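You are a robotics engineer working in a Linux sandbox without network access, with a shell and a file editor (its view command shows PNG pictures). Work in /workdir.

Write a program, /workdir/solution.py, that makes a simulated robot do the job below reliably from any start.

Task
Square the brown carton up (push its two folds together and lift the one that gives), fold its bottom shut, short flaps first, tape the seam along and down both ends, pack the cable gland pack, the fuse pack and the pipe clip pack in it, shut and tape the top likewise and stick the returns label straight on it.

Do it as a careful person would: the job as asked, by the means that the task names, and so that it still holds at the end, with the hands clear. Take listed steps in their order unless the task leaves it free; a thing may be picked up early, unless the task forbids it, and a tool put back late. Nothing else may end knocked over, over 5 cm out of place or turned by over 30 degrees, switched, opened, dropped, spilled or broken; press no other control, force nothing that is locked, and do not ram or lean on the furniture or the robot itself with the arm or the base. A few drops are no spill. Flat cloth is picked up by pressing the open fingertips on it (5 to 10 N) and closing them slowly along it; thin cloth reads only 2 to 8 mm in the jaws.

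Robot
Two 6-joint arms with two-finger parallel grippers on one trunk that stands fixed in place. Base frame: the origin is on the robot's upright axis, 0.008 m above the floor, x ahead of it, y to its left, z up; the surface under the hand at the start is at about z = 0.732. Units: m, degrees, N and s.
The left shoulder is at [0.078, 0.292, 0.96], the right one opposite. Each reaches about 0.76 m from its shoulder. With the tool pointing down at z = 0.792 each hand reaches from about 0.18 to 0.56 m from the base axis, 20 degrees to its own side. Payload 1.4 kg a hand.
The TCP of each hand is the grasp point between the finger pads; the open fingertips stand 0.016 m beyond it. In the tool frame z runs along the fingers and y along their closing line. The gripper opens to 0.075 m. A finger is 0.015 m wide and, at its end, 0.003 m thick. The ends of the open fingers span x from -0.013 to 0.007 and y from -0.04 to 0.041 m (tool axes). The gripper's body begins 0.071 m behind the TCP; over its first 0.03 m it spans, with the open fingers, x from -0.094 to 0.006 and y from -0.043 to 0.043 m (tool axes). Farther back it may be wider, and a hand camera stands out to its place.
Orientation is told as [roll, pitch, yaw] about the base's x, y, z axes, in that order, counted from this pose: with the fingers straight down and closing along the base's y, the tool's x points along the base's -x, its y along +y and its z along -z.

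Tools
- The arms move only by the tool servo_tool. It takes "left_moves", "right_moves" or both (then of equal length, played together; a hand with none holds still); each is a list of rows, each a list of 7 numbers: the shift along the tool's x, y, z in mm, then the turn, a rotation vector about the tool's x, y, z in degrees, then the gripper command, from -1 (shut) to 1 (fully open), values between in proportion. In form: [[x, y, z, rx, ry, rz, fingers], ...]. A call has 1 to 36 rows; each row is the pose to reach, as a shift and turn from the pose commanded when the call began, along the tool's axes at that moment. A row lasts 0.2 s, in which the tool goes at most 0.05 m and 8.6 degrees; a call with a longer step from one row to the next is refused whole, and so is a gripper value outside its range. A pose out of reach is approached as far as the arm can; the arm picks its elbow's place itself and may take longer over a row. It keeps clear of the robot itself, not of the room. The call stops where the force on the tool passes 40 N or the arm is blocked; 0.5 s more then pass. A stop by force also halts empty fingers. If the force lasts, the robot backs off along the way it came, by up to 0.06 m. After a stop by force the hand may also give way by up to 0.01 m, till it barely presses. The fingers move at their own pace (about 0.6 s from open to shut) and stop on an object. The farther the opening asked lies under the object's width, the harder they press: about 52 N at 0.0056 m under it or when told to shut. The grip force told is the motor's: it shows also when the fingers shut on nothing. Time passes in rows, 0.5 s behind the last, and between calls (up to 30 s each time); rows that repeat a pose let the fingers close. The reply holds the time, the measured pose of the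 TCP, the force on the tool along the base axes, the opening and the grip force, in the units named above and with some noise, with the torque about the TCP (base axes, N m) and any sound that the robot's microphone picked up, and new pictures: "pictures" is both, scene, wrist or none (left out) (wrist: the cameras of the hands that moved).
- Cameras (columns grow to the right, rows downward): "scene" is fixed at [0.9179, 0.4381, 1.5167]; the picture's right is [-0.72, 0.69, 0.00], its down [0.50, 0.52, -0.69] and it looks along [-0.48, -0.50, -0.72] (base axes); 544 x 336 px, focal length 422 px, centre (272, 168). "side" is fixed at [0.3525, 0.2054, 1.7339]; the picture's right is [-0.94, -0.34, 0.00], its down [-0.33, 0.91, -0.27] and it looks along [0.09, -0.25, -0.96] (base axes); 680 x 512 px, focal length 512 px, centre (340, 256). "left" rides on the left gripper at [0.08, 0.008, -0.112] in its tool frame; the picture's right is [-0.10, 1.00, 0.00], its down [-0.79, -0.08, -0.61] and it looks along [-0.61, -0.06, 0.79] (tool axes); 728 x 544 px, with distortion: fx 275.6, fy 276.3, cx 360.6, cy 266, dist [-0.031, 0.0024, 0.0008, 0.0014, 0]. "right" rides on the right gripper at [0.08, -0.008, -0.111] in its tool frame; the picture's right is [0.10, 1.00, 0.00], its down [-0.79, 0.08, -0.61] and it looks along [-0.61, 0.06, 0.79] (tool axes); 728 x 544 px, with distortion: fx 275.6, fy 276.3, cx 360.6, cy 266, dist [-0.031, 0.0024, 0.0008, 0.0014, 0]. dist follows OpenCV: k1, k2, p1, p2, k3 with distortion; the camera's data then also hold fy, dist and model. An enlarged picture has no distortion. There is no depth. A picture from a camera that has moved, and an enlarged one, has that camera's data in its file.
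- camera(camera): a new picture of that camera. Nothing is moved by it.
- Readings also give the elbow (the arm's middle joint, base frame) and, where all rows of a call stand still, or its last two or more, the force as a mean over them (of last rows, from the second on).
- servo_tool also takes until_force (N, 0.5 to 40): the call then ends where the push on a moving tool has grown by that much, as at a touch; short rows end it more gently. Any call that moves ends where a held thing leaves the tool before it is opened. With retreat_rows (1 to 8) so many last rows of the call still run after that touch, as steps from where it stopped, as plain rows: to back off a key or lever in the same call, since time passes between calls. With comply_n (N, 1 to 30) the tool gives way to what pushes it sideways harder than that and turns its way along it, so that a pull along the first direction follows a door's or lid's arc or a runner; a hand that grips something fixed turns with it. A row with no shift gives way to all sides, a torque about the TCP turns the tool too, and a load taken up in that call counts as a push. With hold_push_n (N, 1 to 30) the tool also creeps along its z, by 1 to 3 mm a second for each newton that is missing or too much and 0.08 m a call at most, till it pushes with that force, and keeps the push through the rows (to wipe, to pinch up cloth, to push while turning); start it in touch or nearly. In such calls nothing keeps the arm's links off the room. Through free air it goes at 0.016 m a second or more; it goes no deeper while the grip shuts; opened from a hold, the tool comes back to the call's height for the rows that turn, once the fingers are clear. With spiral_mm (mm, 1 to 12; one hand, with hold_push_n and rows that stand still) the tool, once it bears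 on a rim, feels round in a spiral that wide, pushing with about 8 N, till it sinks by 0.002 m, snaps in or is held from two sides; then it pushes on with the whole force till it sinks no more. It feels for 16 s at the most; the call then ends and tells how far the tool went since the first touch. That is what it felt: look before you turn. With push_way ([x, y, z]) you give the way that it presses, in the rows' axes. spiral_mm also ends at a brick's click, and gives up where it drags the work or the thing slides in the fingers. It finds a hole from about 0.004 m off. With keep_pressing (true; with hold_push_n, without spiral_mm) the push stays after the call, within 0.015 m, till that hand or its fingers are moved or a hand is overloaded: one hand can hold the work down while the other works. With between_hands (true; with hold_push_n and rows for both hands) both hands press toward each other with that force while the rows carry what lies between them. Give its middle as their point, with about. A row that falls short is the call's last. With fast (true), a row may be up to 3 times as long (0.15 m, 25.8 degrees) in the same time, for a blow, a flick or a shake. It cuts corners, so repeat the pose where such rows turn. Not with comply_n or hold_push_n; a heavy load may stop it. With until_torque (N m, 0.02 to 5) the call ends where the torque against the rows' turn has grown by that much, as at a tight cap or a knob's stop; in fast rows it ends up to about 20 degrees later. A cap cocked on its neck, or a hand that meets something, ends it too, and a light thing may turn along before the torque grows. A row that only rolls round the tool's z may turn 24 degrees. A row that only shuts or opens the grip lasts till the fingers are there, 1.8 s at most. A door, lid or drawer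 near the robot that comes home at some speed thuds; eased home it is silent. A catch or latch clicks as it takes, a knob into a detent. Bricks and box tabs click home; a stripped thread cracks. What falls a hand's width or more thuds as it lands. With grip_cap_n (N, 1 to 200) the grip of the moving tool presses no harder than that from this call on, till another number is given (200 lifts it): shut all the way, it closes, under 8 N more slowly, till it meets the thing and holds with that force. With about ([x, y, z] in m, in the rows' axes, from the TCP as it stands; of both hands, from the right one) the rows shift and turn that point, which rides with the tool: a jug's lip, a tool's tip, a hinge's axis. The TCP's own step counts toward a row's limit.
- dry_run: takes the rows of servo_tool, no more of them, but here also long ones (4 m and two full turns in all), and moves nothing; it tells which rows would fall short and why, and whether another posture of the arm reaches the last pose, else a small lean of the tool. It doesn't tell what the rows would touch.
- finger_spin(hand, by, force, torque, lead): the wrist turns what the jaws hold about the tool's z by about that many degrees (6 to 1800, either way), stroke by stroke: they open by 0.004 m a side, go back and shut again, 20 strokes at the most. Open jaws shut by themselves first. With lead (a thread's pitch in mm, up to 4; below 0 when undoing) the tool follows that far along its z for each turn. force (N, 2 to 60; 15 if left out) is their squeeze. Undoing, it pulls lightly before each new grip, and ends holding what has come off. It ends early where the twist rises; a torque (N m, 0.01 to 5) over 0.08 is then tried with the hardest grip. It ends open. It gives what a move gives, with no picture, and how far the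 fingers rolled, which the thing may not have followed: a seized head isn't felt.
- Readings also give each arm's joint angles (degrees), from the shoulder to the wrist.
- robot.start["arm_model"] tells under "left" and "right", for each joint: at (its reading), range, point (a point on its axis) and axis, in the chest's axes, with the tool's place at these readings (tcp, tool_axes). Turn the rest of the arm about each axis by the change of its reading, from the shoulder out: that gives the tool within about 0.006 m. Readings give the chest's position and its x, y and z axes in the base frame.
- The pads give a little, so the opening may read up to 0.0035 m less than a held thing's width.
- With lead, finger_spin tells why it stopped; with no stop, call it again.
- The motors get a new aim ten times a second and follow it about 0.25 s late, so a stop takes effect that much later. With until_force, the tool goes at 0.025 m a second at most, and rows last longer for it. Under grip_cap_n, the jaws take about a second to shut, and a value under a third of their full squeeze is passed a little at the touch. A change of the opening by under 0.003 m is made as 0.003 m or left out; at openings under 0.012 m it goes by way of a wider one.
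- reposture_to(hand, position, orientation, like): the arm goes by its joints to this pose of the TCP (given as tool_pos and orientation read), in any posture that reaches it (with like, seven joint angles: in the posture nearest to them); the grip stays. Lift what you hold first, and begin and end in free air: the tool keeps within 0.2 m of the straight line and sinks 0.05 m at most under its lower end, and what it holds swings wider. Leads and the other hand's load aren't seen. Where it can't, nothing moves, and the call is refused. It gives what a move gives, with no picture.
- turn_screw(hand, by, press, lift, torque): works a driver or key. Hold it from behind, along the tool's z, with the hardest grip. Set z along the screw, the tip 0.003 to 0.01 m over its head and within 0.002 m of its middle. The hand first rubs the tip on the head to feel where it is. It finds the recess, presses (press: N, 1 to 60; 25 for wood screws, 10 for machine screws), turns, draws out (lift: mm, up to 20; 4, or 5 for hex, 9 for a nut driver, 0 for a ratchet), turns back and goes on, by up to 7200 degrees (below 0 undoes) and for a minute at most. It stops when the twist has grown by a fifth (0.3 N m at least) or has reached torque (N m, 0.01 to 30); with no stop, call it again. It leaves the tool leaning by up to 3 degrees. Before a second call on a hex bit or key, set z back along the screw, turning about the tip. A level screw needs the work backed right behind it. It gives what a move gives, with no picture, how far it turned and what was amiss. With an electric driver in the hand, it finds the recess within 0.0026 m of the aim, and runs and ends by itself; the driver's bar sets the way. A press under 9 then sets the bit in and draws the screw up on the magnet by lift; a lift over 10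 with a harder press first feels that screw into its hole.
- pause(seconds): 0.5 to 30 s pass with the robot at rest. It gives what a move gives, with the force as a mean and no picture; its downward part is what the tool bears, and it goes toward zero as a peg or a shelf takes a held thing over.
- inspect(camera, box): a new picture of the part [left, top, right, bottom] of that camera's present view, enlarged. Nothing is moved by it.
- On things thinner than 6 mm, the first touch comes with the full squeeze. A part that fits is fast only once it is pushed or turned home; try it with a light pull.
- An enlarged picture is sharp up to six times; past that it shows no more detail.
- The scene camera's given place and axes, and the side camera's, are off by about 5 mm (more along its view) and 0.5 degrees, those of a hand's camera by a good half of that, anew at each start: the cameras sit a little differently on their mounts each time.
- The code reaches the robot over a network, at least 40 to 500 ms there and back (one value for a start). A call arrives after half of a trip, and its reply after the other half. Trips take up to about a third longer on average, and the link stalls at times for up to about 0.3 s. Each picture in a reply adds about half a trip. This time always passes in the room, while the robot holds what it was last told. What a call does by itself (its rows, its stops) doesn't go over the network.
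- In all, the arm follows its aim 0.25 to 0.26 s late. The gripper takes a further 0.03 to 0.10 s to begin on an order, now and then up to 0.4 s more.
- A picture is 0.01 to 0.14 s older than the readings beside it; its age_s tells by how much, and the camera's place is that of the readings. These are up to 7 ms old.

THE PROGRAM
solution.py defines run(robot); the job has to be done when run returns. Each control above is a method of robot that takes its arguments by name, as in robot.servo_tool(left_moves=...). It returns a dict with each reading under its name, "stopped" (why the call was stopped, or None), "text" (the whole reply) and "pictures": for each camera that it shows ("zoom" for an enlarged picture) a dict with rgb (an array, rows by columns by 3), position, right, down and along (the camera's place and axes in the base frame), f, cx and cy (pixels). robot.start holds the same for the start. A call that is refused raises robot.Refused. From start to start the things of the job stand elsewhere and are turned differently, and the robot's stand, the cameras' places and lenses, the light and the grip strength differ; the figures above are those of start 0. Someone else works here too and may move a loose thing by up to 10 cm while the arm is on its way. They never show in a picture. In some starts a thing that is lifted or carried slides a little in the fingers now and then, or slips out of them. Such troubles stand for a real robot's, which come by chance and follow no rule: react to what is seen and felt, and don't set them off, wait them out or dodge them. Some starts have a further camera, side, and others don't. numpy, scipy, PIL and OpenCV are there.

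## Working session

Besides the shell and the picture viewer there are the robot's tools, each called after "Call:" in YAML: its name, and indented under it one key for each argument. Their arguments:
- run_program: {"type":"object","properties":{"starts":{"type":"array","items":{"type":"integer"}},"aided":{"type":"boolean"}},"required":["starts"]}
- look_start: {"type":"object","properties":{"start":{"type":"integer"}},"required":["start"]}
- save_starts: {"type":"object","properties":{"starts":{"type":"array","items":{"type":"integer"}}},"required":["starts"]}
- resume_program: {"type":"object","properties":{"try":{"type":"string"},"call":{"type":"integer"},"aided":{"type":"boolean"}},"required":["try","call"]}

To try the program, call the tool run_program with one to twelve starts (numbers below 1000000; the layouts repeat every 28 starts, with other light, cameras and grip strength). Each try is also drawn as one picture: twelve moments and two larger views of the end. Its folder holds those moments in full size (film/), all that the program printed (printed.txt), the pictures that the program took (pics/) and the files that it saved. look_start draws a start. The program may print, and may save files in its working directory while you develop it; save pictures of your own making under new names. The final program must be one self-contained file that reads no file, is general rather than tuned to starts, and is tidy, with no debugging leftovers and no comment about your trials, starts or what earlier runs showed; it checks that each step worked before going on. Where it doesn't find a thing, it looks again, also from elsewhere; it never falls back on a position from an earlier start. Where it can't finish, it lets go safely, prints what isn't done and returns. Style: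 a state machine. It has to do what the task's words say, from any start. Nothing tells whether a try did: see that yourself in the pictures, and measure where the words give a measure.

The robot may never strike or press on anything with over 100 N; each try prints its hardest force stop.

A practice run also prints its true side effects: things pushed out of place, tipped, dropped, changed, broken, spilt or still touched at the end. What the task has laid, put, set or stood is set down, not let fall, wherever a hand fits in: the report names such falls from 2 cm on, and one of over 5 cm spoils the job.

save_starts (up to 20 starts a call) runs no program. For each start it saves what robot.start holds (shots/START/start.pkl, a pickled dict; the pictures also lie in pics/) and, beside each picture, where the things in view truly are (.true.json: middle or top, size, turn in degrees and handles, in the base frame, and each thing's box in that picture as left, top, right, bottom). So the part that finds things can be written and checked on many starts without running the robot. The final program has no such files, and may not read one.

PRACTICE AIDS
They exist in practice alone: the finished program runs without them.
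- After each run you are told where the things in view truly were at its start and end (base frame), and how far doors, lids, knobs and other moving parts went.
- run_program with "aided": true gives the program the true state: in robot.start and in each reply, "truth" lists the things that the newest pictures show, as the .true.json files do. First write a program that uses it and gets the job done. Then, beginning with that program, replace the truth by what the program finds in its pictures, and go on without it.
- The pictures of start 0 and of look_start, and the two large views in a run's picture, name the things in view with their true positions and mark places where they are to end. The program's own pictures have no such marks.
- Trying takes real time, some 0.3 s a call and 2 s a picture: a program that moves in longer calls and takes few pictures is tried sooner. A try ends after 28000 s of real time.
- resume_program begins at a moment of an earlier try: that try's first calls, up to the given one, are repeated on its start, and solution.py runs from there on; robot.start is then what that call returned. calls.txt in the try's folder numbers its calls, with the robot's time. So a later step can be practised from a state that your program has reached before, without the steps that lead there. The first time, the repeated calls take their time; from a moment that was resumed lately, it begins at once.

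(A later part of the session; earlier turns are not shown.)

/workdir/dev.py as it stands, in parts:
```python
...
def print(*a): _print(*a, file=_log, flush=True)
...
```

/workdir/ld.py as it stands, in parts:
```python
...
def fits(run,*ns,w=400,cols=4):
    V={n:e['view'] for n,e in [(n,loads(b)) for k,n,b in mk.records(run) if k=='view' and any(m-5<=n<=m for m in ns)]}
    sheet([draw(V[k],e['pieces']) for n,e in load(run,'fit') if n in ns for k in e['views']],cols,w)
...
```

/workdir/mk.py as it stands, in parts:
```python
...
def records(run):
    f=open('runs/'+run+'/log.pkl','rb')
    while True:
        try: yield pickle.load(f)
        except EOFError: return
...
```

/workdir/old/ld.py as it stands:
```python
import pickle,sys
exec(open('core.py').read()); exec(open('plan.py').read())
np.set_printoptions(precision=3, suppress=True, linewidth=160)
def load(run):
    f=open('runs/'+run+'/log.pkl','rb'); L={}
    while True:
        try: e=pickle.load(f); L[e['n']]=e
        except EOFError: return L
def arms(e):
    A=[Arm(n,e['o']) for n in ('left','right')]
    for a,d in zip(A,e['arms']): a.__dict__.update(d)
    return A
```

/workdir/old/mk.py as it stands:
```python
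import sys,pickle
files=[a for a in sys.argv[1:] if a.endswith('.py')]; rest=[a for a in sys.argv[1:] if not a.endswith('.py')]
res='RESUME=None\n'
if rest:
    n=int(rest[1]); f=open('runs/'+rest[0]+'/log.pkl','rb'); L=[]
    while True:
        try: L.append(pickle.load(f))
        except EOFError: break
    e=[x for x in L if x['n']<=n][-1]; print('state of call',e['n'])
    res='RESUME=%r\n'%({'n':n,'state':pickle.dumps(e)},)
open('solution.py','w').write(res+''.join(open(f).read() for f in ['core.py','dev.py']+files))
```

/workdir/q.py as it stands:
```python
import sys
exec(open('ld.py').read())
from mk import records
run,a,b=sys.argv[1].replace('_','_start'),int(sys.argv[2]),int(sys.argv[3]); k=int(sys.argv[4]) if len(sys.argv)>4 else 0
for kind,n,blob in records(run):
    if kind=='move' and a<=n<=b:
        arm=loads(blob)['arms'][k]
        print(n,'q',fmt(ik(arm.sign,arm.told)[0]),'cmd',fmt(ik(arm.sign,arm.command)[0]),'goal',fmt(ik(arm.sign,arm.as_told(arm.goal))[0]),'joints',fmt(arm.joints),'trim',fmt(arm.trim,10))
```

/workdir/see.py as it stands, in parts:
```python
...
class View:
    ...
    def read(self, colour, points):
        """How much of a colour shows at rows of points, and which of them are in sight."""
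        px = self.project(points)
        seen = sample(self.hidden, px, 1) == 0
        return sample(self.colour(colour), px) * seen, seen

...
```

```bash
cd /workdir && cat job0.py
```

```text
# ---------------------------------------------------------------- the job

LENS, AXIS, GAZE = np.array([0.08, 0, -0.112]), unit([-0.61, 0, 0.79]), unit([-0.36, 0, 0.93])
REST = np.array([0, -8, 98, 76, 90, 0.0])


class Looking:
    """Finding things, and the first two states of the job."""

    def __init__(self, robot):
        self.body = Body(robot)
        self.left, self.right = self.body.arms
        self.eyes = Eyes(self.body)
        self.room, self.done, self.setbacks, self.torn = Room(), set(), Counter(), False
        self.carton = self.work = self.home = self.park = None

    def lookouts(self, arm, point, distances, obstacles, steep=0.55, most=400):
        """Poses from which an arm's camera looks down at a point."""
        R = ATTITUDES[(ATTITUDES @ GAZE)[:, 2] < -steep]
        poses = np.concatenate([at(point, R, LENS + d * GAZE) for d in distances])
        poses = poses[ik(arm.sign, poses[:, 0])[0][:, 1] > -20]
        far = np.abs(ik(arm.sign, poses[:, 0])[0] - arm.q).mean(1)
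        other = self.body.other(arm)
        return Options(arm, poses, [obstacles + [Balls(other.balls(other.q))]], arm.gap, far / most * 10, most, touch=False)

    def rest(self, arm, obstacles, swing=0):
        self.body.travel(arm, fk(arm.sign, REST + [swing, 0, 0, 0, 0, 0])[0], obstacles, 0)

    def withdraw(self, arm):
        """An arm stops pressing, draws back and goes to rest."""
        self.body.go(arm, [arm.goal, way_out(arm)], speed=0.06)
        self.rest(arm, self.obstacles())

    def survey(self):
        """Finds the flat carton and the leaflet roughly."""
        room, eyes = self.room, self.eyes
        air = [Block(pose((0.5, 0, room.z)), (2, 3, 0.24))]
        for swing in (10, -25):
            for arm in self.body.arms[::-1]:
                self.rest(arm, air, swing)
            views = {camera: eyes.view(camera) for camera in eyes.tones}
            for view in views.values():
                view.balance()
            found = [thing.candidates(list(views.values()), room.z, thing.region) for thing in (room.flat, room.leaflet)]
            if all(some and some[0][0] > 0.2 for some in found):
                room.flat.T, room.leaflet.T = (place(some[0][1], room.z) for some in found)
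                eyes.tones = {camera: view.balance(app(room.flat.T, cuboid((0.3, 0.18, 0)))) for camera, view in views.items()}
                return self.measure
        raise Setback('the carton is not to be seen')

    def measure(self):
        """Calibrates arms and cameras on the flat carton and finds everything else in the same pictures."""
        room, body, eyes = self.room, self.body, self.eyes
        middle = room.flat.T[:3, 3]
        air = [Block(pose((0.5, 0, room.z)), (2, 3, 0.19)),
               Block(room.leaflet.T @ SLANT, (0.48, 0.14, 0.36), (0, 0.04, 0.17))]
        shots = [Shot(camera, pose(), eyes.view(camera)) for camera in eyes.fixed]
        for arm in body.arms:
            options = self.lookouts(arm, middle, (0.28, 0.34, 0.41), air, most=4000)
            poses = options.poses[options.cost < options.cost.min() + 0.9, 0]
            q, chosen = ik(arm.sign, poses)[0], [0]
            while len(chosen) < 9:
                chosen.append(cdist(q / q.std(0), q[chosen] / q.std(0)).min(1).argmax())
            while chosen:
                with suppress(Setback):
                    body.travel(arm, poses[chosen.pop(np.abs(q[chosen] - arm.q).max(1).argmin())], air, 0)
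                    shots.append(Shot(arm.name, arm.told, eyes.view(arm.name)))
            for swing in (15, -20):
                self.rest(arm, air, swing)
                shots.append(Shot(arm.name, arm.told, eyes.view(arm.name)))
        errors, mounts, x = calibrate(shots, room.flat.pieces, [*middle[:2], heading(room.flat.T[:, 0]), room.z])
        for arm in body.arms:
            arm.calibrate(*errors[arm.name])
        eyes.mounts = mounts
        views, room.z = [shot.view for shot in shots], x[3]

        def slots(T):
            points = np.array([[(x, y, 0.012) for x in np.linspace(-0.039, -0.031, 9)] for y in (-0.11, -0.08, 0.08, 0.11)])
            readings = [view.read('light', app(T, points)) for view in views]
            return np.mean(np.concatenate([np.ptp(light, axis=1)[seen.all(1)] for light, seen in readings]))

        room.flat.T = max((place(x + [0, 0, turn, 0], room.z) for turn in (0, 180)), key=slots)
        room.find_edge(views)
        room.leaflet.find(views, room.z, 0.2)
        for thing in [room.gun, room.label] + room.packs:
            if not thing.find(views, room.z, 0.4):
                self.seek(thing, air)
        return self.arrange

    def seek(self, thing, obstacles):
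        """Looks from ever new places: where a thing was last, then all over its part of the table."""
        arm, views = self.right if thing is self.room.gun else self.left, []
        points = [] if thing.T is None else [app(thing.T, thing.middle)] * 2
        points += [app(self.room.edge, (x, arm.sign * y, 0)) for x, y in ((0.22, 0.35), (0.15, 0.4), (0.35, 0.3), (0.25, 0.55), (0.2, 0.1))]
        for point in points:
            with suppress(Setback):
                options = self.lookouts(arm, point, (0.3, 0.38, 0.47), obstacles, 0.7)
                lenses = options.poses[:, 0, :3] @ [*LENS, 1]
                known = sum(3 * np.exp(-np.linalg.norm(lenses - view.T[:3, 3], axis=1) / 0.1) for view in views)
                self.body.travel(arm, options.poses[(options.cost + known).argmin(), 0], obstacles, 0)
                views += self.unscreened([self.eyes.view(arm.name)], point)
                if thing.find(views if thing.fallen else views[-3:], self.room.z):
                    return
        raise Setback('the %s is not to be seen' % thing.name)

    def glances(self, point, radius):
        """Views of a place from the fixed cameras and from the hands that face it and press on nothing."""
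        views = self.eyes.close_ups(point, radius)
        for arm in self.body.arms:
            if unit(point - app(arm.T, LENS)) @ arm.T[:3, :3] @ AXIS > cos(55) and not arm.force.any():
                views.append(self.eyes.view(arm.name))
        return views

    def unscreened(self, views, point):
        """Hides the carton in those views in which it stands before a point."""
        for view in views:
            if self.carton and apart(view.T, self.carton.B)[0] < apart(view.T, pose(point))[0]:
                view.hidden |= view.mask(self.carton.pieces())
        return views

    def sight(self, thing):
        """Looks where a thing is now. Returns whether it is where it was before."""
        was, middle = thing.T, app(thing.T, thing.middle)
        if not thing.find(self.unscreened(self.glances(middle, 0.13 + thing.size.max() / 2), middle), self.room.z):
            self.seek(thing, self.obstacles())
        distance, angle = apart(was, thing.T)
        return distance < 0.015 and angle < 10

    def aim_at(self, arm, thing):
        """Where a thing is for the hand that is about to take it, which its own camera tells best. None if it has been moved."""
        if thing.fallen:
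            return thing.T
        share, T = thing.refine([self.eyes.view(arm.name)], thing.T[2, 3], spot_of(thing.T), 0.01)
        if share > 0.65 and np.less(apart(T, thing.T), [0.018, 10]).all():
            return T
        return thing.T if self.sight(thing) else None

    def obstacles(self, *without):
        return self.room.around(*without) + (self.carton.blocks() if self.carton else [self.room.flat.block()])

    def glimpse(self, loose=()):
        """Looks at the carton from where the cameras are. Returns whether it was made out."""
        views, best = self.glances(self.carton.B[:3, 3], 0.27), 0
        for carton in [self.carton] + [self.carton.at(B) for B in self.carton.others]:
            share = carton.find(views, loose)
            score = share and share + carton.agreement(views)
            if score > best + 0.04:
                best, self.carton = score, carton
        if best:
            self.carton.others, self.carton.sprung = [], False
        return best > 0

    def locate(self, loose=()):
        """Finds where the opened carton is, how square, and how its loose flaps stand."""
        for arm in [None] + [arm for arm in self.body.arms if not arm.force.any() and not arm.weight]:
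            if arm:
                self.look_at(arm, self.carton.B[:3, 3], (0.3, 0.36, 0.43))
            if self.glimpse(loose):
                return self.carton.B
        raise Setback('the carton is not as it should be')

    def fetch(self, arm, thing, planner):
        """Lifts a thing as the planner says, and returns where that has it go. If it slides in the fingers it is taken anew,
        and once also if it cannot be seen there."""
        body, load, unseen = self.body, thing.load, 0
        for _ in range(7):
            taken, held, spot = planner()
            body.travel(arm, backed(thing.T @ taken), self.obstacles(), load.gap)
            seen = self.aim_at(arm, thing)
            if seen is None:
                continue
            T = seen @ taken
            body.travel(arm, backed(T, 0.05), self.obstacles(), load.gap)
            body.settle(arm)
            body.go(arm, T, speed=0.06)
            if np.linalg.norm(arm.error()) < 0.012:
                if not self.ease(arm):
                    body.settle(arm, tries=1)
                if abs(body.grip(arm, 0, load.force) - load.width) < 0.005 + 0.006 * thing.fallen:
                    thing.held = held
                    body.go(thing.burden(arm, held), shifted(T, 0.018 * Z), speed=0.08)
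                    slid = self.feel(arm, thing)
                    unseen += slid is None
                    if unseen > 1 if slid is None else slid < load.slack:
                        return spot
                    if thing.held is not None:
                        body.go(arm, shifted(arm.goal, (thing.T - arm.T @ inv(thing.held))[2, 3] * Z), speed=0.05)
            self.release(arm, thing)
            self.sight(thing)
        raise Setback('the %s cannot be taken' % thing.name)

    def put(self, arm, thing, spot):
        """Carries what an arm holds to a spot, sets it down and lets go of it."""
        body = self.body
        body.travel(arm, shifted(spot @ thing.held, 0.025 * Z), self.obstacles())
        self.check_hold(arm, thing)
        body.go(arm, shifted(spot @ thing.held, 0.012 * Z), speed=0.1)
        body.settle(arm)
        body.go(arm, shifted(spot @ thing.held, -0.001 * Z), speed=0.04)
        self.release(arm, thing)
        thing.T = spot
        self.sight(thing)

    def bring(self, ways):
        """Takes the arms to their waypoints through free air, the left one first."""
        obstacles = self.obstacles()
        if self.left in ways and self.left.clearance(ik(1, ways[self.left].T)[0], [Balls(self.right.balls(self.right.q))]) < 0.05:
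            self.rest(self.right, obstacles, 10)
        for arm, way in ways.items():
            self.body.travel(arm, way.T, obstacles, way.gap)

    def slide(self, arms, path, points, around, force=6):
        """Fingertips press on top of a thing, at points of it, and lead it along a path."""
        body = self.body
        plans = dict(zip(arms, plan_slide(arms, path, points, around)))
        self.bring({arm: Way(shifted(plan.poses[0], 0.03 * Z), gap=0) for arm, plan in plans.items()})
        body.move(**{arm.name: [plan.poses[0], Way(plan.poses[0], -force * Z)] for arm, plan in plans.items()}, speed=0.05)
        body.move(**{arm.name: [Way(T, force * (0.75 * unit(T[:3, 3] - S[:3, 3]) - Z)) for S, T in zip(plan.poses, plan.poses[1:])]
                     for arm, plan in plans.items()}, speed=0.06)
        ends = {arm.name: shifted(arm.goal, arm.error()) for arm in arms}
        body.move(**{name: [Way(T, -4 * Z), T, shifted(T, 0.04 * Z)] for name, T in ends.items()}, speed=0.1)

    def draw(self, arms, thing, points, force):
        path, arm = plan_draw(arms, self.room, thing, points, self.obstacles(thing))
        self.slide([arm], path, [points], self.obstacles(thing), force)
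        thing.T = path[-1]
        self.rest(arm, self.obstacles())

    def put_aside(self, pack, claimed):
        """Moves a pack to within easy reach of the left hand and off the claimed points. One that lies too far for
        that hand is first handed over by the right one, or drawn nearer."""
        left, right = self.body.arms

        def plan(arm, claim=()):
            return plan_aside(arm, left, self.room, pack, self.work, list(claim), self.obstacles(pack))

        def can_carry(arm):
            with suppress(Setback):
                return in_reach(arm, pack, pack_holds(pack), self.obstacles(pack)) and plan(arm)

        for _ in range(3):
            if can_carry(left):
                break
            self.rest(left, self.obstacles())
            if can_carry(right):
                self.put(right, pack, self.fetch(right, pack, lambda: plan(right)))
                self.rest(right, self.obstacles())
            else:
                self.draw([left, right], pack, pack.size * [(0, 0, 1), (0.3, 0, 1), (-0.3, 0, 1)], 6)
                self.look_at(left, pack.T[:3, 3], (0.25, 0.33))
                self.sight(pack)
        self.put(left, pack, self.fetch(left, pack, lambda: plan(left, [Balls(np.insert(claimed, 3, 0.01, 1))])))

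    def feel(self, arm, thing):
        """Looks how a thing lies in the hand, if it is still there. Returns how far it has slid, or None if that does not show."""
        was, thing.held = thing.held, None
        arm.carry()
        if not arm.gap > 0.01 > arm.order:
            if app(arm.T, TIP)[2] > self.room.z + 0.05:
                thing.T, thing.fallen = place(spot_of(arm.T @ inv(was)), self.room.z), True
            return np.inf
        seen = thing.find_hold(self.eyes.view(arm.name), arm.T, was)
        thing.held = was if seen is None else seen
        thing.burden(arm, thing.held)
        return None if seen is None else apart(was, seen)[0]

    def prod(self, arm, plan, moved=bool):
        """A fingertip makes one stroke, unless its aim is found to have moved on the way there."""
        self.rest(self.body.other(arm), self.obstacles(), -20)
        self.body.travel(arm, plan.poses[0], self.obstacles(), 0)
        if not moved():
            self.body.settle(arm)
            self.body.go(arm, [*plan.poses[1:], plan.poses[0]], speed=0.04)
            self.rest(arm, self.obstacles())

    def ease(self, arm):
        """An arm that has come down on something sooner than expected stops leaning on it. Returns whether it had."""
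        leans = arm.push()[2] < -7 and arm.error()[2] > 0.0015
        if leans:
            self.body.go(arm, shifted(arm.goal, arm.error()[2] * Z), speed=0.06)
        return leans

    def release(self, arm, thing):
        arm.carry()
        thing.held = None
        self.body.go(arm, shifted(arm.goal, max(0, arm.error()[2] - 0.001) * Z))
        self.body.grip(arm, thing.load.gap)
        self.body.clear(arm)
        back = backed(arm.goal)
        self.body.go(arm, [back, shifted(back, max(0, self.room.z + thing.size[2] + 0.02 - app(back, TIP)[2]) * Z)], speed=0.1)
        self.body.clear(arm)

    def moved(self):
        """Whether the carton is seen to have been moved since the last look."""
        was = self.carton.B
        return self.glimpse() and apart(was, self.carton.B)[0] > 0.007

    def look_at(self, arm, point, distances, steep=0.55):
        obstacles = self.obstacles()
        self.body.travel(arm, self.lookouts(arm, point, distances, obstacles, steep).best().poses[0], obstacles)

    def stand_by(self, arm, blocks):
        """An arm goes to rest as near to the work as it can without being in the way of these blocks."""
        swing = next((swing for swing in (10, 0, -10, -20, -30) if arm.clearance(REST + [swing, 0, 0, 0, 0, 0], blocks, 0) > 0.06), -40)
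        self.rest(arm, self.obstacles(), swing)

    def check_hold(self, arm, thing):
        self.feel(arm, thing)
        if thing.held is None:
            raise Setback('the %s has slipped from the hand' % thing.name)
```

```bash
cd /workdir && cat > x5.py <<'E'
exec(open('ld.py').read())
run='157_start419'
print([(k,n) for k,n,b in mk.records(run) if 262<=n<=274])
fits(run,272,w=640,cols=2)
E
python3 x5.py; python3 q.py 157_419 268 278 right 2>&1 | head -30
```

```text
[('view', 262), ('fit', 262), ('state', 262), ('view', 263), ('view', 264), ('view', 265), ('view', 266), ('fit', 266), ('move', 267), ('move', 268), ('view', 269), ('view', 270), ('view', 271), ('view', 272), ('fit', 272), ('move', 273), ('move', 274)]
Traceback (most recent call last):
  File "/workdir/q.py", line 4, in <module>
    run,a,b=sys.argv[1].replace('_','_start'),int(sys.argv[2]),int(sys.argv[3]); k=int(sys.argv[4]) if len(sys.argv)>4 else 0
                                                                                   ~~~^^^^^^^^^^^^^
ValueError: invalid literal for int() with base 10: 'right'
```

View /workdir/v/m.png

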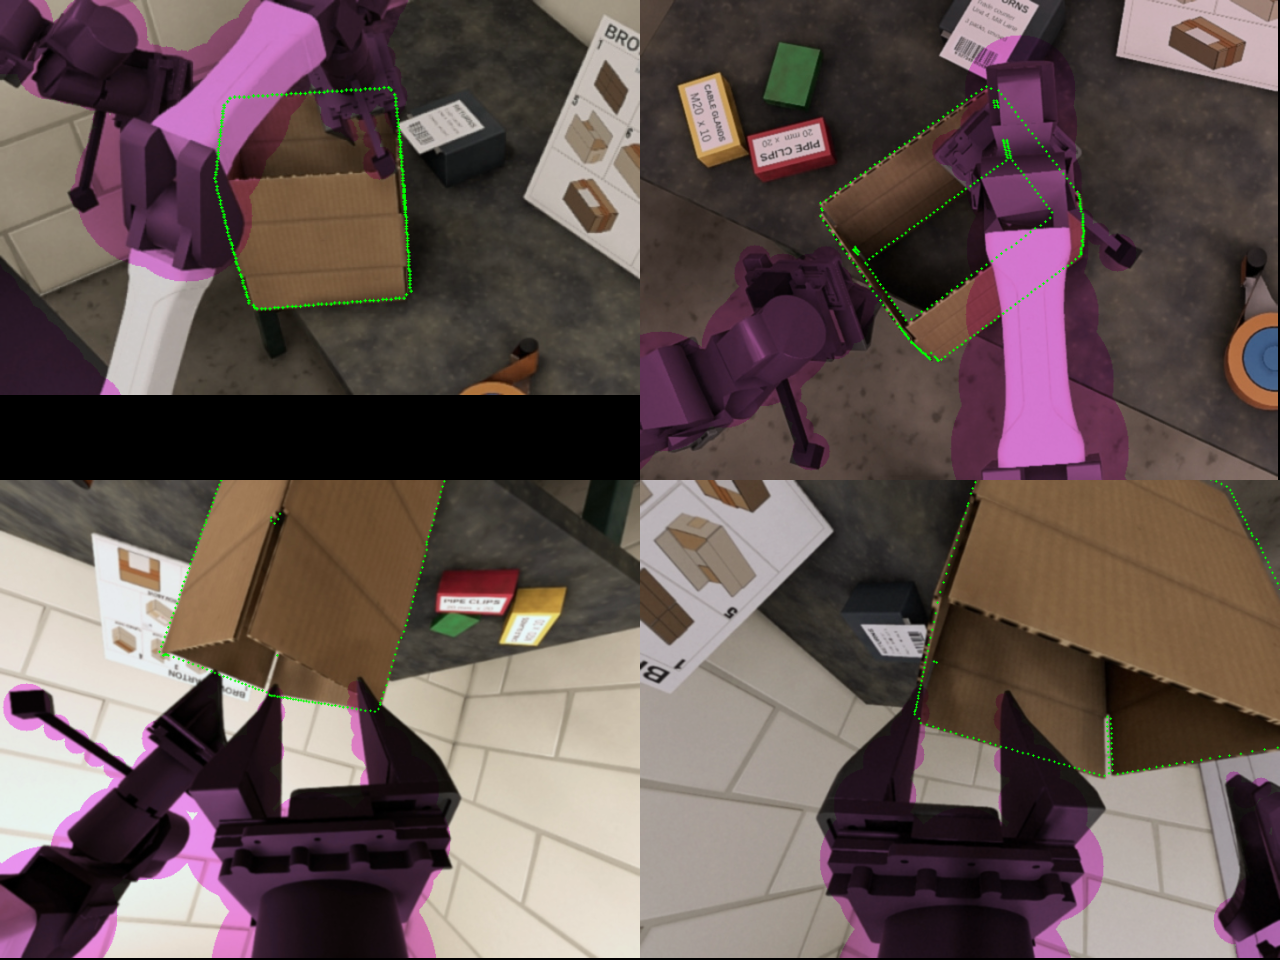

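```bash
cd /workdir && cat step1.py job9.py
```

```text
# ---------------------------------------------------------------- taking things up and putting them down

Holds = namedtuple('Holds', 'taken held cost')


def backed(poses, by=0.06):
    return poses @ pose(-by * Z)


def way_out(arm, by=0.06):
    """A pose back along the fingers, or more upward where the arm's limits are in the way."""
    poses = np.array([shifted(arm.goal, by * unit(up * Z - arm.goal[:3, 2])) for up in (0, 0.5, 1, 2, 4)])
    return poses[np.minimum(arm.leeway(poses), 2).argmax()]


def pack_holds(pack, tilts=range(-60, 61, 10), along=0.0, rolls=(-20, -10, 0, 10, 20)):
    """Ways to take a pack across its width. Taken with the jaws askew, it rights itself between them."""
    ways = [(yaw, tilt, roll) for yaw in (0, 180) for tilt in tilts for roll in rolls]
    tip = max(0.006, pack.size[2] - 0.024) * Z
    held = np.array([at(tip + along * cos(yaw) * X, rot(Z, yaw) @ rot(Y, tilt) @ DOWN)[0] for yaw, tilt, _ in ways])
    taken = np.array([shifted(turned(T, tip, X, roll), max(0, 0.04 * sin(abs(roll)) + 0.003 - tip[2]) * Z)
                      for T, (_, _, roll) in zip(held, ways)])
    return Holds(taken, held, np.array([(tilt / 50) ** 2 + (roll / 400 / pack.size[2]) ** 2 for _, tilt, roll in ways]))


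def plan_carry(arm, thing, holds, spots, around, cost=0.0):
    """How to take a thing and where of the spots to put it: the tool in its frame, taking and holding, and the spot."""
    gap = thing.load.gap
    taking = rate_holds(arm, thing.T @ holds.taken, around, gap, holds.cost)
    good = np.flatnonzero(taking < taking.min() + 2.5)
    putting = rate_holds(arm, (spots[:, None] @ holds.held[good]).reshape(-1, 4, 4), around, gap,
                         np.add.outer(cost + np.zeros(len(spots)), taking[good]).ravel())
    spot, k = divmod(putting.argmin(), len(good))
    return holds.taken[good[k]], holds.held[good[k]], spots[spot]


def plan_aside(arm, packer, room, pack, work, claimed, around):
    """A plan for an arm to put a pack clear of the claimed space, where it is easy to take for packing."""
    spots = places(np.arange(0.2, 0.74, 0.02), np.arange(-0.06, 0.66 if arm is packer else 0.1, 0.02), range(-75, 76, 15), room.z)
    outline = grid((-0.05, -0.04), (0.05, 0.04), 0.02, 0.01).reshape(-1, 3)
    free = np.minimum(spacing(spots, outline, around[1:] + claimed), room.inset(spots[:, :3, 3]) - 0.05)
    good = free > 0.008
    holds, later = pack_holds(pack, (-40, -50, -60), rolls=[0]), room.around(pack) + [Block(work, (0.23, 0.16, 0.36))] * (arm is packer)
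    cost = rate_holds(packer, (spots[good][:, None] @ holds.held[:3]).reshape(-1, 4, 4), later, OPEN,
                      np.add.outer(2 * np.exp(-free[good] / 0.02), [0, 0.4, 2]).ravel()).reshape(-1, 3).min(1)
    best = np.argsort(cost)[:min(120, np.isfinite(cost).sum())]
    spots = np.concatenate([spots[good][best] @ pose(R=rot(Z, turn)) for turn in (0, 180)])
    return plan_carry(arm, pack, pack_holds(pack), spots, around, np.tile(cost[best], 2))


# ---------------------------------------------------------------- squaring the carton and standing it up

LYING, SQUEEZE = pose((-0.02, 0, 0.079), rot(X, 90)), 7
# Steps of opening the carton: the angle at its corners, the push between its folds, and the push of each hand downward.
OPENING = [((18,), 20, (5, 0)), ((26,), 16, (4, 0)), ((34,), 13, (4, 0)), ((45,), 9, (4, 0)), ((57,), 6, (4, 0)), ((70,), 5, (3, 0))]


def at_folds(corner, roll=0.0, foot=0.035, off=0.0, slants=(0, 0), gap=0.011):
    """The two tools at the folds of the opening carton, in the frame of the flat one. The carton is opened by
    `corner` and rolled about its lowest hinge, which lies at `foot`. While it is flat the trailing fingers stand
    on the table, which puts the leading ones at the height of the folds."""
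    hinge = np.array([foot, 0, BOARD])
    folds = hinge + LENGTH * (sin(roll) * Z - cos(roll) * X), hinge + WIDTH * (cos(corner - roll) * X + sin(corner - roll) * Z)
    across, notched = unit(folds[1] - folds[0]), ramp(corner, 20, 70)
    left = rot(Z, slants[0] / 3) @ rot(X, slants[0]) @ rot(Y, -np.interp(corner, [30, 70, 140], [20, 35, 48]))
    right = rot(X, slants[1]) @ rot(Y, np.interp(corner, [0, 70, 140], [25, 50, 58]))
    return (at(folds[0] - (0.003 + off) * across, left @ aim(-Z, x=-Y), TIP + [0.005, -0.003, 0])[0],
            at(folds[1] + (0.002 - 0.006 * notched + off) * across, right @ aim(-Z, x=-Y), TIP + [0.005, (0.003 + gap / 2) * (1 - notched), 0])[0])


def overfolded(corner):
    """The roll that keeps the folds level while the carton is folded past square, and where its foot is then."""
    return corner, 0.6 * max(0, corner - 70), np.interp(corner, [70, 140], [0.035, 0.06])


def stand_path(carton, work):
    """The carton on its way to stand at the work place, with its seam level. Hanging by its flap it droops, so
    it is turned a little past upright."""
    B, path = carton.B, []
    turn = wrap(heading(work[:, 0]) - heading(B[:, 0]))
    roll = heading((B[:3, :3].T @ rot(Z, -turn) @ work[:3, 1])[1:])
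    for t, past, lift in ((0, 0, 0), (0.25, 0, 0.015), (0.5, 0, 0.025), (0.8, 0, 0.025), (1, 6, 0.02), (1, 3.5, 0)):
        R = rot(Z, turn * t) @ B[:3, :3] @ rot(X, roll * t - past)
        foot = min(R[2] @ (0, y, z) for y in (-0.079, 0.079) for z in carton.ends())
        path.append(pose((*blend(B, work, t)[:2, 3], work[2, 3] + lift - foot), R))


def plan_stand(arm, path, corner, around):
    """The tool holds the upper long flap along the path. It comes at it a little from above."""
    ways, choices = [], np.array([(slant, dip) for slant in range(-60, 1, 10) for dip in (12, 20)])
    for slant, dip in choices:
        poses = path @ flap_frame(pose(), 1, 0, corner) @ pose((0, 0.075 * cos(corner), 0.057), rot(X, slant) @ aim(-Z, x=Y))
        poses[0] = turned(poses[0], poses[0, :3, 3], path[0, :3, 0], -dip)
        ways.append([shifted(poses[0], 0.05 * path[0, :3, 2]), *poses, backed(poses[-1], 0.07)])
    return Options(arm, ways, [around] * len(ways[0]), 0.05, (choices[:, 0] / 50) ** 2 + (choices[:, 1] - 12) / 6).best()


def overreach(spots):
    """How much farther places are from the left shoulder than suits its hand."""
    return np.linalg.norm(spots[..., :2, 3] - [0.078, 0.292], axis=-1) - 0.585


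def plan_place(room):
    """Where the carton is best stood to be worked on: clear of the table's edge, and within the left hand's reach."""
    spots = places(np.arange(0.38, 0.55, 0.005), np.arange(-0.2, -0.02, 0.005), (-42, -44, -46), room.z)
    off = (spots[:, :2, 3] - [0.435, -0.09]) / [0.03, 0.04]
    cost = dot(off, off) + ((heading(spots[:, :, 0].T) - np.interp(spots[:, 0, 3], [0.45, 0.51], [-46, -42])) / 2) ** 2
    outline = rim(0.228, 0.158, 0.03)
    for thing, wanted in ((room.leaflet, 0.06), (room.label, 0.08)):
        cost += np.exp((wanted - spacing(spots, outline, [thing.block()])) / 0.02)
    cost += np.exp((0.135 - room.inset(spots[:, :3, 3])) / 0.015)
    return spots[(cost + np.exp(overreach(spots) / 0.005)).argmin()]


def rate_squaring(arms, spots, around):
    """For each place of the flat carton, the cost of squaring it there and the slants of the two tools."""
    slants = np.arange(0, 31, 10)
    stages = np.array([[at_folds(*stage, slants=(slant, slant)) for stage in
                        ((FLAT, 0, 0.035, 0.012), (70,), overfolded(135), (85, 0, 0.09, 0.03))] for slant in slants])
    costs = np.array([Options(arm, (spots[:, None, None] @ stages[:, :, k]).reshape(-1, 4, 4, 4), [around[1:]] * 4, 0.015,
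                              np.tile((slants / 22) ** 2, len(spots)), 5000, False).rating.reshape(len(spots), -1)
                      for k, arm in enumerate(arms)])
    return costs.min(2).sum(0), slants[costs.argmin(2)].T


def plan_layout(arms, room, work):
    """The path along which the flat carton is slid to where it can be squared and stood up (one pose if it lies
    there), and the points of the table that all this claims."""
    F, around = room.flat.T, room.around(*room.packs)
    things = [thing.block() for thing in (room.leaflet, room.label, room.gun)]
    outline, overhang = rim(0.374, 0.253, 0.01), [Block(room.label.T, (0.076, 0.114, 1))]
    claim = np.vstack([outline, rim(0.5, 0.08, 0.01)])
    spots = places(work[0, 3] + np.arange(-0.08, 0.07, 0.02), np.arange(-0.24, 0.05, 0.02), range(-110, -59, 10), room.z)
    free = np.minimum(spacing(spots, outline, things), spacing(spots, outline, overhang))
    spots = np.array([F, *spots[(free > 0.02) & (room.inset(spots[:, :3, 3]) > 0.12)]])
    cost = rate_squaring(arms, spots, around)[0] + [2 * (T != F).any() + np.dot(apart(T, F), [5, 0.02]) for T in spots]
    cost += 1.5 * sum(spacing(spots, claim, [pack.block()]) < 0.015 for pack in room.packs)
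    least, best = min(0.012, spacing(F, outline, things) - 0.002), (np.inf,)
    for k in np.argsort(cost):
        if cost[k] >= best[0]:
            break
        stand = stand_path(Carton(spots[k] @ LYING), work)
        slides = [np.array([shifted(blend(F, spots[k], t), -swerve * np.sqrt(4 * t * (1 - t)) * room.edge[:3, 0])
                            for t in np.linspace(0, 1, 7 if k else 1)]) for swerve in (0, 0.03, 0.06)]
        slides = [path for path in slides if spacing(path, outline, things).min() > least]
        with suppress(Setback):
            total = (cost[k] + plan_stand(arms[0], stand, 90, around).cost
                     + np.exp((0.012 - spacing(stand, cuboid((0.25, 0.158, 0.253)), around[1:])) / 0.008).sum())
            if slides and total < best[0]:
                points = [app(T, outline) for T in slides[0]] + [app(spots[k], claim), app(work, grid((-0.2, -0.12), (0.2, 0.12), 0.04, 0.01))]
                best = total, slides[0], np.vstack([p.reshape(-1, 3) for p in points])
    if len(best) == 1:
        raise Setback('there is no room to square the carton')
    return best[1:]


def plan_slide(arms, path, choices, obstacles):
    """Each arm has a choice of points to press on, the best one first."""
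    R, off = gripping(-Z, 61)
    options = [Options(arm, np.concatenate([at([app(T, point) for T in path] + [app(path[0], point + 0.03 * Z)], R) for point in points]),
                       [obstacles] * (len(path) + 1), 0, np.add.outer(range(len(points)), 2 * off).ravel())
               for arm, points in zip(arms, choices)]
    return [plan._replace(poses=plan.poses[:-1]) for plan in (together(*options) if len(arms) == 2 else [options[0].best()])]


def plan_lift(arms, carton, there, pivot, high, around):
    """Two fingertips on the end walls are an axle. It turns the carton just off the table, then goes up, and comes down
    forward so that a hanging edge does not dig in. Returns the axle's path and the arms' plans."""
    first, last = (pose(app(T, pivot), rot(Z, heading(T[:, 0]))) for T in (carton.B, there))
    low, before = first[2, 3] + 0.003, last @ pose(-0.5 * (high - last[2, 3]) * Y)
    path = [first] * 2 + [shifted(T, (z - T[2, 3]) * Z) for T, z in ((first, low), (before, low), (before, high))] + [last] * 2
    swing = [blend(inv(first) @ carton.B @ pose(pivot), inv(last) @ there @ pose(pivot), t) @ inv(pose(pivot)) for t in np.linspace(0, 1, 5)]
    scenes = [around + [block for B in swing[:1 if k < 4 else 5] for block in carton.at(T @ B).blocks()] for k, T in enumerate(path)]
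    options = []
    for arm, contact in zip(arms, (TIP, TIP + 0.008 * X)):
        R, off = gripping(arm.sign * (first + last)[:3, 0], 68)
        poses = at([app(T, -arm.sign * (0.115 + gap) * X) for T, gap in zip(path, (0.025, 0, 0, 0, 0, 0, 0.025))], R, contact)
        free = arm.leeway(arm.pressing(poses[:, 1:-1], arm.sign * SQUEEZE * first[:3, 0])).min(1)
        options.append(Options(arm, poses, scenes, 0, 2 * off + 3 * np.exp(-free.clip(-20) / 3)))
    return path, together(*options)


def plan_shove(arms, carton, there, around):
    """One fingertip pushes low on a wall, so that the carton slides and turns toward a pose. Returns the plan and the arm."""
    B, found = carton.B, []
    up, half = B[2, :3].round(), np.array([0.114, 0.079, 0.05])
    wanted = np.r_[(there - B)[:2, 3], 0.3 * np.radians(wrap(heading(there[:, 0]) - heading(B[:, 0])))]
    for out, along, arm in product([out for out in (X, -X, Y, -Y) if not out @ up], (-0.8, 0, 0.8), arms):
        lever, push = B[:3, :3] @ (half * (out + along * cross(up, out))), -B[:3, :3] @ out
        spin = cross(lever, push)[2] / (0.1 ** 2 + lever @ lever)
        motion = np.r_[(push - spin * cross(Z, lever))[:2], 0.3 * spin]
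        length = min(0.05, wanted @ motion / (motion @ motion))
        if length > 0.005:
            R, off = gripping(push, 61)
            poses = at([B[:3, 3] + lever - 0.04 * Z + d * push for d in (-0.025, length)], R)
            with suppress(Setback):
                cost = 2 * off + 200 * np.linalg.norm(wanted - length * motion)
                found.append((Options(arm, poses, [around + carton.blocks(), around], 0, cost).best(), arm))
    if not found:
        raise Setback('the carton is out of reach')
    return min(found, key=lambda way: way[0].cost)


def plan_topple(arms, room, thing, around):
    """A fingertip pushes over a thing that stands on edge: the gun onto its plate, a pack onto either face.
    A low one would only slide, so it is rolled over by its top. Returns the plan and the arm."""
    thick, found = thing.size[2], []
    middle = app(thing.T, [*thing.pieces[0].mean(0)[:2], thick / 2])
    top = middle + (middle[2] - room.z) * Z
    for side, arm in product([-1] if thing is room.gun else [-1, 1], arms):
        push = side * thing.T[:3, 2]
        landing = middle + 0.06 * push
        tight = np.exp((0.04 - min(room.inset(landing), *(o.distance(landing) for o in around[1:]))) / 0.02)
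        if top[2] - room.z > 2 * thick:
            (R, off), stroke = leaning(push, 112), [(-0.025 - thick / 2, -0.011), (0.008 + 0.4 * thick, -0.011)]
        else:
            (R, off), stroke = gripping(unit(-Z - 0.3 * push), 50), [(0.004, 0.025), (0.004, -0.006), (0.055, -0.013), (0.055, 0.025)]
        poses = at([top + along * push + up * Z for along, up in stroke], R)
        with suppress(Setback):
            found.append((Options(arm, poses, [around + [thing.block()]] + [around] * (len(stroke) - 1), 0, 2 * off + tight).best(), arm))
    if not found:
        raise Setback('the %s is out of reach' % thing.name)
    return min(found, key=lambda way: way[0].cost)


def in_reach(arm, thing, holds, around, worst=5):
    with suppress(Setback):
        return rate_holds(arm, thing.T @ holds.taken, around, thing.load.gap, holds.cost).min() < worst


def rate_holds(arm, poses, around, gap, cost):
    return Options(arm, np.stack([backed(poses), poses], 1), [around] * 2, gap, cost).rating


def plan_draw(arms, room, thing, points, around):
    """A straight path that brings a thing nearer to the first arm, and an arm that can lead it there by one of its points."""
    home = np.array([0.35, 0.3, room.z] if arms[0].sign > 0 else [0.42, -0.45, thing.T[2, 3]]) - thing.T[:3, 3]
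    paths = np.array([[shifted(thing.T, t * rot(Z, turn) @ unit(home)) for t in np.linspace(0, length, 6)]
                      for turn in range(-80, 81, 10) for length in (0.06, 0.1, 0.14, 0.18)])
    ends = paths[:, -1, :3, 3]
    free = np.minimum(spacing(paths[:, 1:], rim(*thing.size[:2], 0) + thing.middle, around[1:]).min(1), room.inset(ends) - 0.05)
    cost = np.linalg.norm(ends - thing.T[:3, 3] - home, axis=1) + 0.1 * np.exp(-free / 0.01)
    for path, arm in product(paths[cost.argsort()[:8]], arms):
        with suppress(Setback):
            plan_slide([arm], path, [points], around)
            return path, arm
    raise Setback('the %s is out of reach' % thing.name)


# The states in their order. A setback sends the job back to the first one of its line.
STAGES = [('survey', 'measure'), ('arrange', 'square'), ('stand',), ('turn_gun',), ('fold_short_flaps',), ('fold_long_flaps',),
          ('take_gun', 'cover', 'start_tape', 'finish_tape'), ('park_gun',), ('turn_over',), ('turn',), ('take_pack', 'stow_pack'),
          ('return_gun',), ('take_label', 'lay_label', 'press_label', 'check_label')]
TASKS = ['square the carton', 'fold the bottom', 'tape the bottom', 'pack the cable gland pack', 'pack the fuse pack',
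         'pack the pipe clip pack', 'fold the top', 'tape the top', 'put the tape gun back', 'stick the label on straight']
MOST_ENTRIES, MOST_SETBACKS = 20, 6


class Job(Labelling):
    """The state machine. Each state is a method that returns the next one."""

    def run(self, state):
        entries, setbacks = Counter(), self.setbacks
        while state:
            name = state.__name__
            entries[name] += 1
            first = next(stage[0] for stage in STAGES if name in stage)
            if name == first:
                self.body.clear(*self.body.arms)
            try:
                if entries[name] > MOST_ENTRIES:
                    raise Setback('this step is not getting anywhere')
                state = self.enter(state)
            except Exception as setback:
                print('%s: %s' % (name, setback))
                setbacks[name] += 1
                go_on = self.recover() and setbacks[name] < MOST_SETBACKS
                state = go_on and getattr(self, first)
        left = [task for task in TASKS if task not in self.done]
        print('Not done: %s.' % ', '.join(left) if left else 'The job is done.')

    def enter(self, state):
        return state()

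    def recover(self):
        """Returns whether the hands could be brought clear."""
        for _ in range(3):
            try:
                self.come_away()
                return True
            except Exception as setback:
                print('recover: %s' % setback)
        return False

    def come_away(self):
        """Both hands stop pressing, put back what they hold and go to rest. What they have lost is looked for."""
        body, room = self.body, self.room
        if self.work is None:
            return
        if self.carton:
            self.carton.sprung = True
        body.move(*(arm.goal for arm in body.arms))
        held = {getattr(self, thing.holder): thing for thing in [room.gun] + room.packs if thing.held is not None}
        for arm in [arm for arm in held if arm.gap < 0.01]:
            self.feel(arm, held.pop(arm))
        self.retrace()
        for arm, thing in held.items():
            self.put(arm, thing, thing.T)
        for thing in [room.gun] + room.packs:
            if thing.fallen and not (thing in room.packs and self.carton and self.inside(thing)):
                self.set_right(thing)
            thing.fallen = False

    def set_right(self, thing):
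        """Finds a thing that has fallen and brings it to lie as it did. The gun may also have rolled out of reach."""
        for _ in range(9):
            self.seek(thing, self.obstacles())
            up = thing.T[2, 2].round()
            if not up:
                self.lay_flat(thing)
            elif thing is self.room.gun and not in_reach(self.right, thing, moving_holds(up), self.room.around(thing), 4 + up):
                self.draw([self.right], thing, [HUB.mean(0) * [1, 1, up > 0]], 10)
            elif up < 0:
                self.put(self.right, thing, self.fetch(self.right, thing, lambda: plan_roll(self.right, self.room, self.work)))
            else:
                return
        raise Setback('the %s cannot be set right' % thing.name)

    def lay_flat(self, thing):
        """Pushes over a thing that stands on edge. A gun that has no room to fall is taken as it stands, if the hand gets at it."""
        around, way = self.obstacles(thing), None
        if thing is self.room.gun and spacing(thing.T, ROLL - 0.09 * Z, around[1:]) < 0:
            with suppress(Setback):
                way = plan_park(self.right, self.room, self.work)
        if way:
            self.turn_gun()
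        else:
            plan, arm = plan_topple(self.body.arms, self.room, thing, around)
            self.prod(arm, plan)

    def retrace(self):
        """The hands go back the way they came since they were last in free air, and grasp nothing. From there the empty ones go to rest."""
        body, busy = self.body, list(self.body.arms)
        trail, body.trail = body.trail, []
        try:
            while busy and trail:
                for arm in [arm for arm in busy if trail[-1].get(arm, 0) is None or arm.clearance(arm.q, self.obstacles()) > 0.015]:
                    if arm.order:
                        arm.carry()
                    if not arm.weight:
                        self.rest(arm, self.obstacles())
                    busy.remove(arm)
                ways = {arm.name: Way(way.T, gap=max(way.gap, arm.order)) for arm, way in trail.pop().items() if arm in busy}
                if ways:
                    body.move(**ways, speed=0.08)
        finally:
            body.trail = trail
            body.clear(*(arm for arm in body.arms if arm not in busy))


def run(robot):
    job = Job(robot)
    job.run(job.survey)
```

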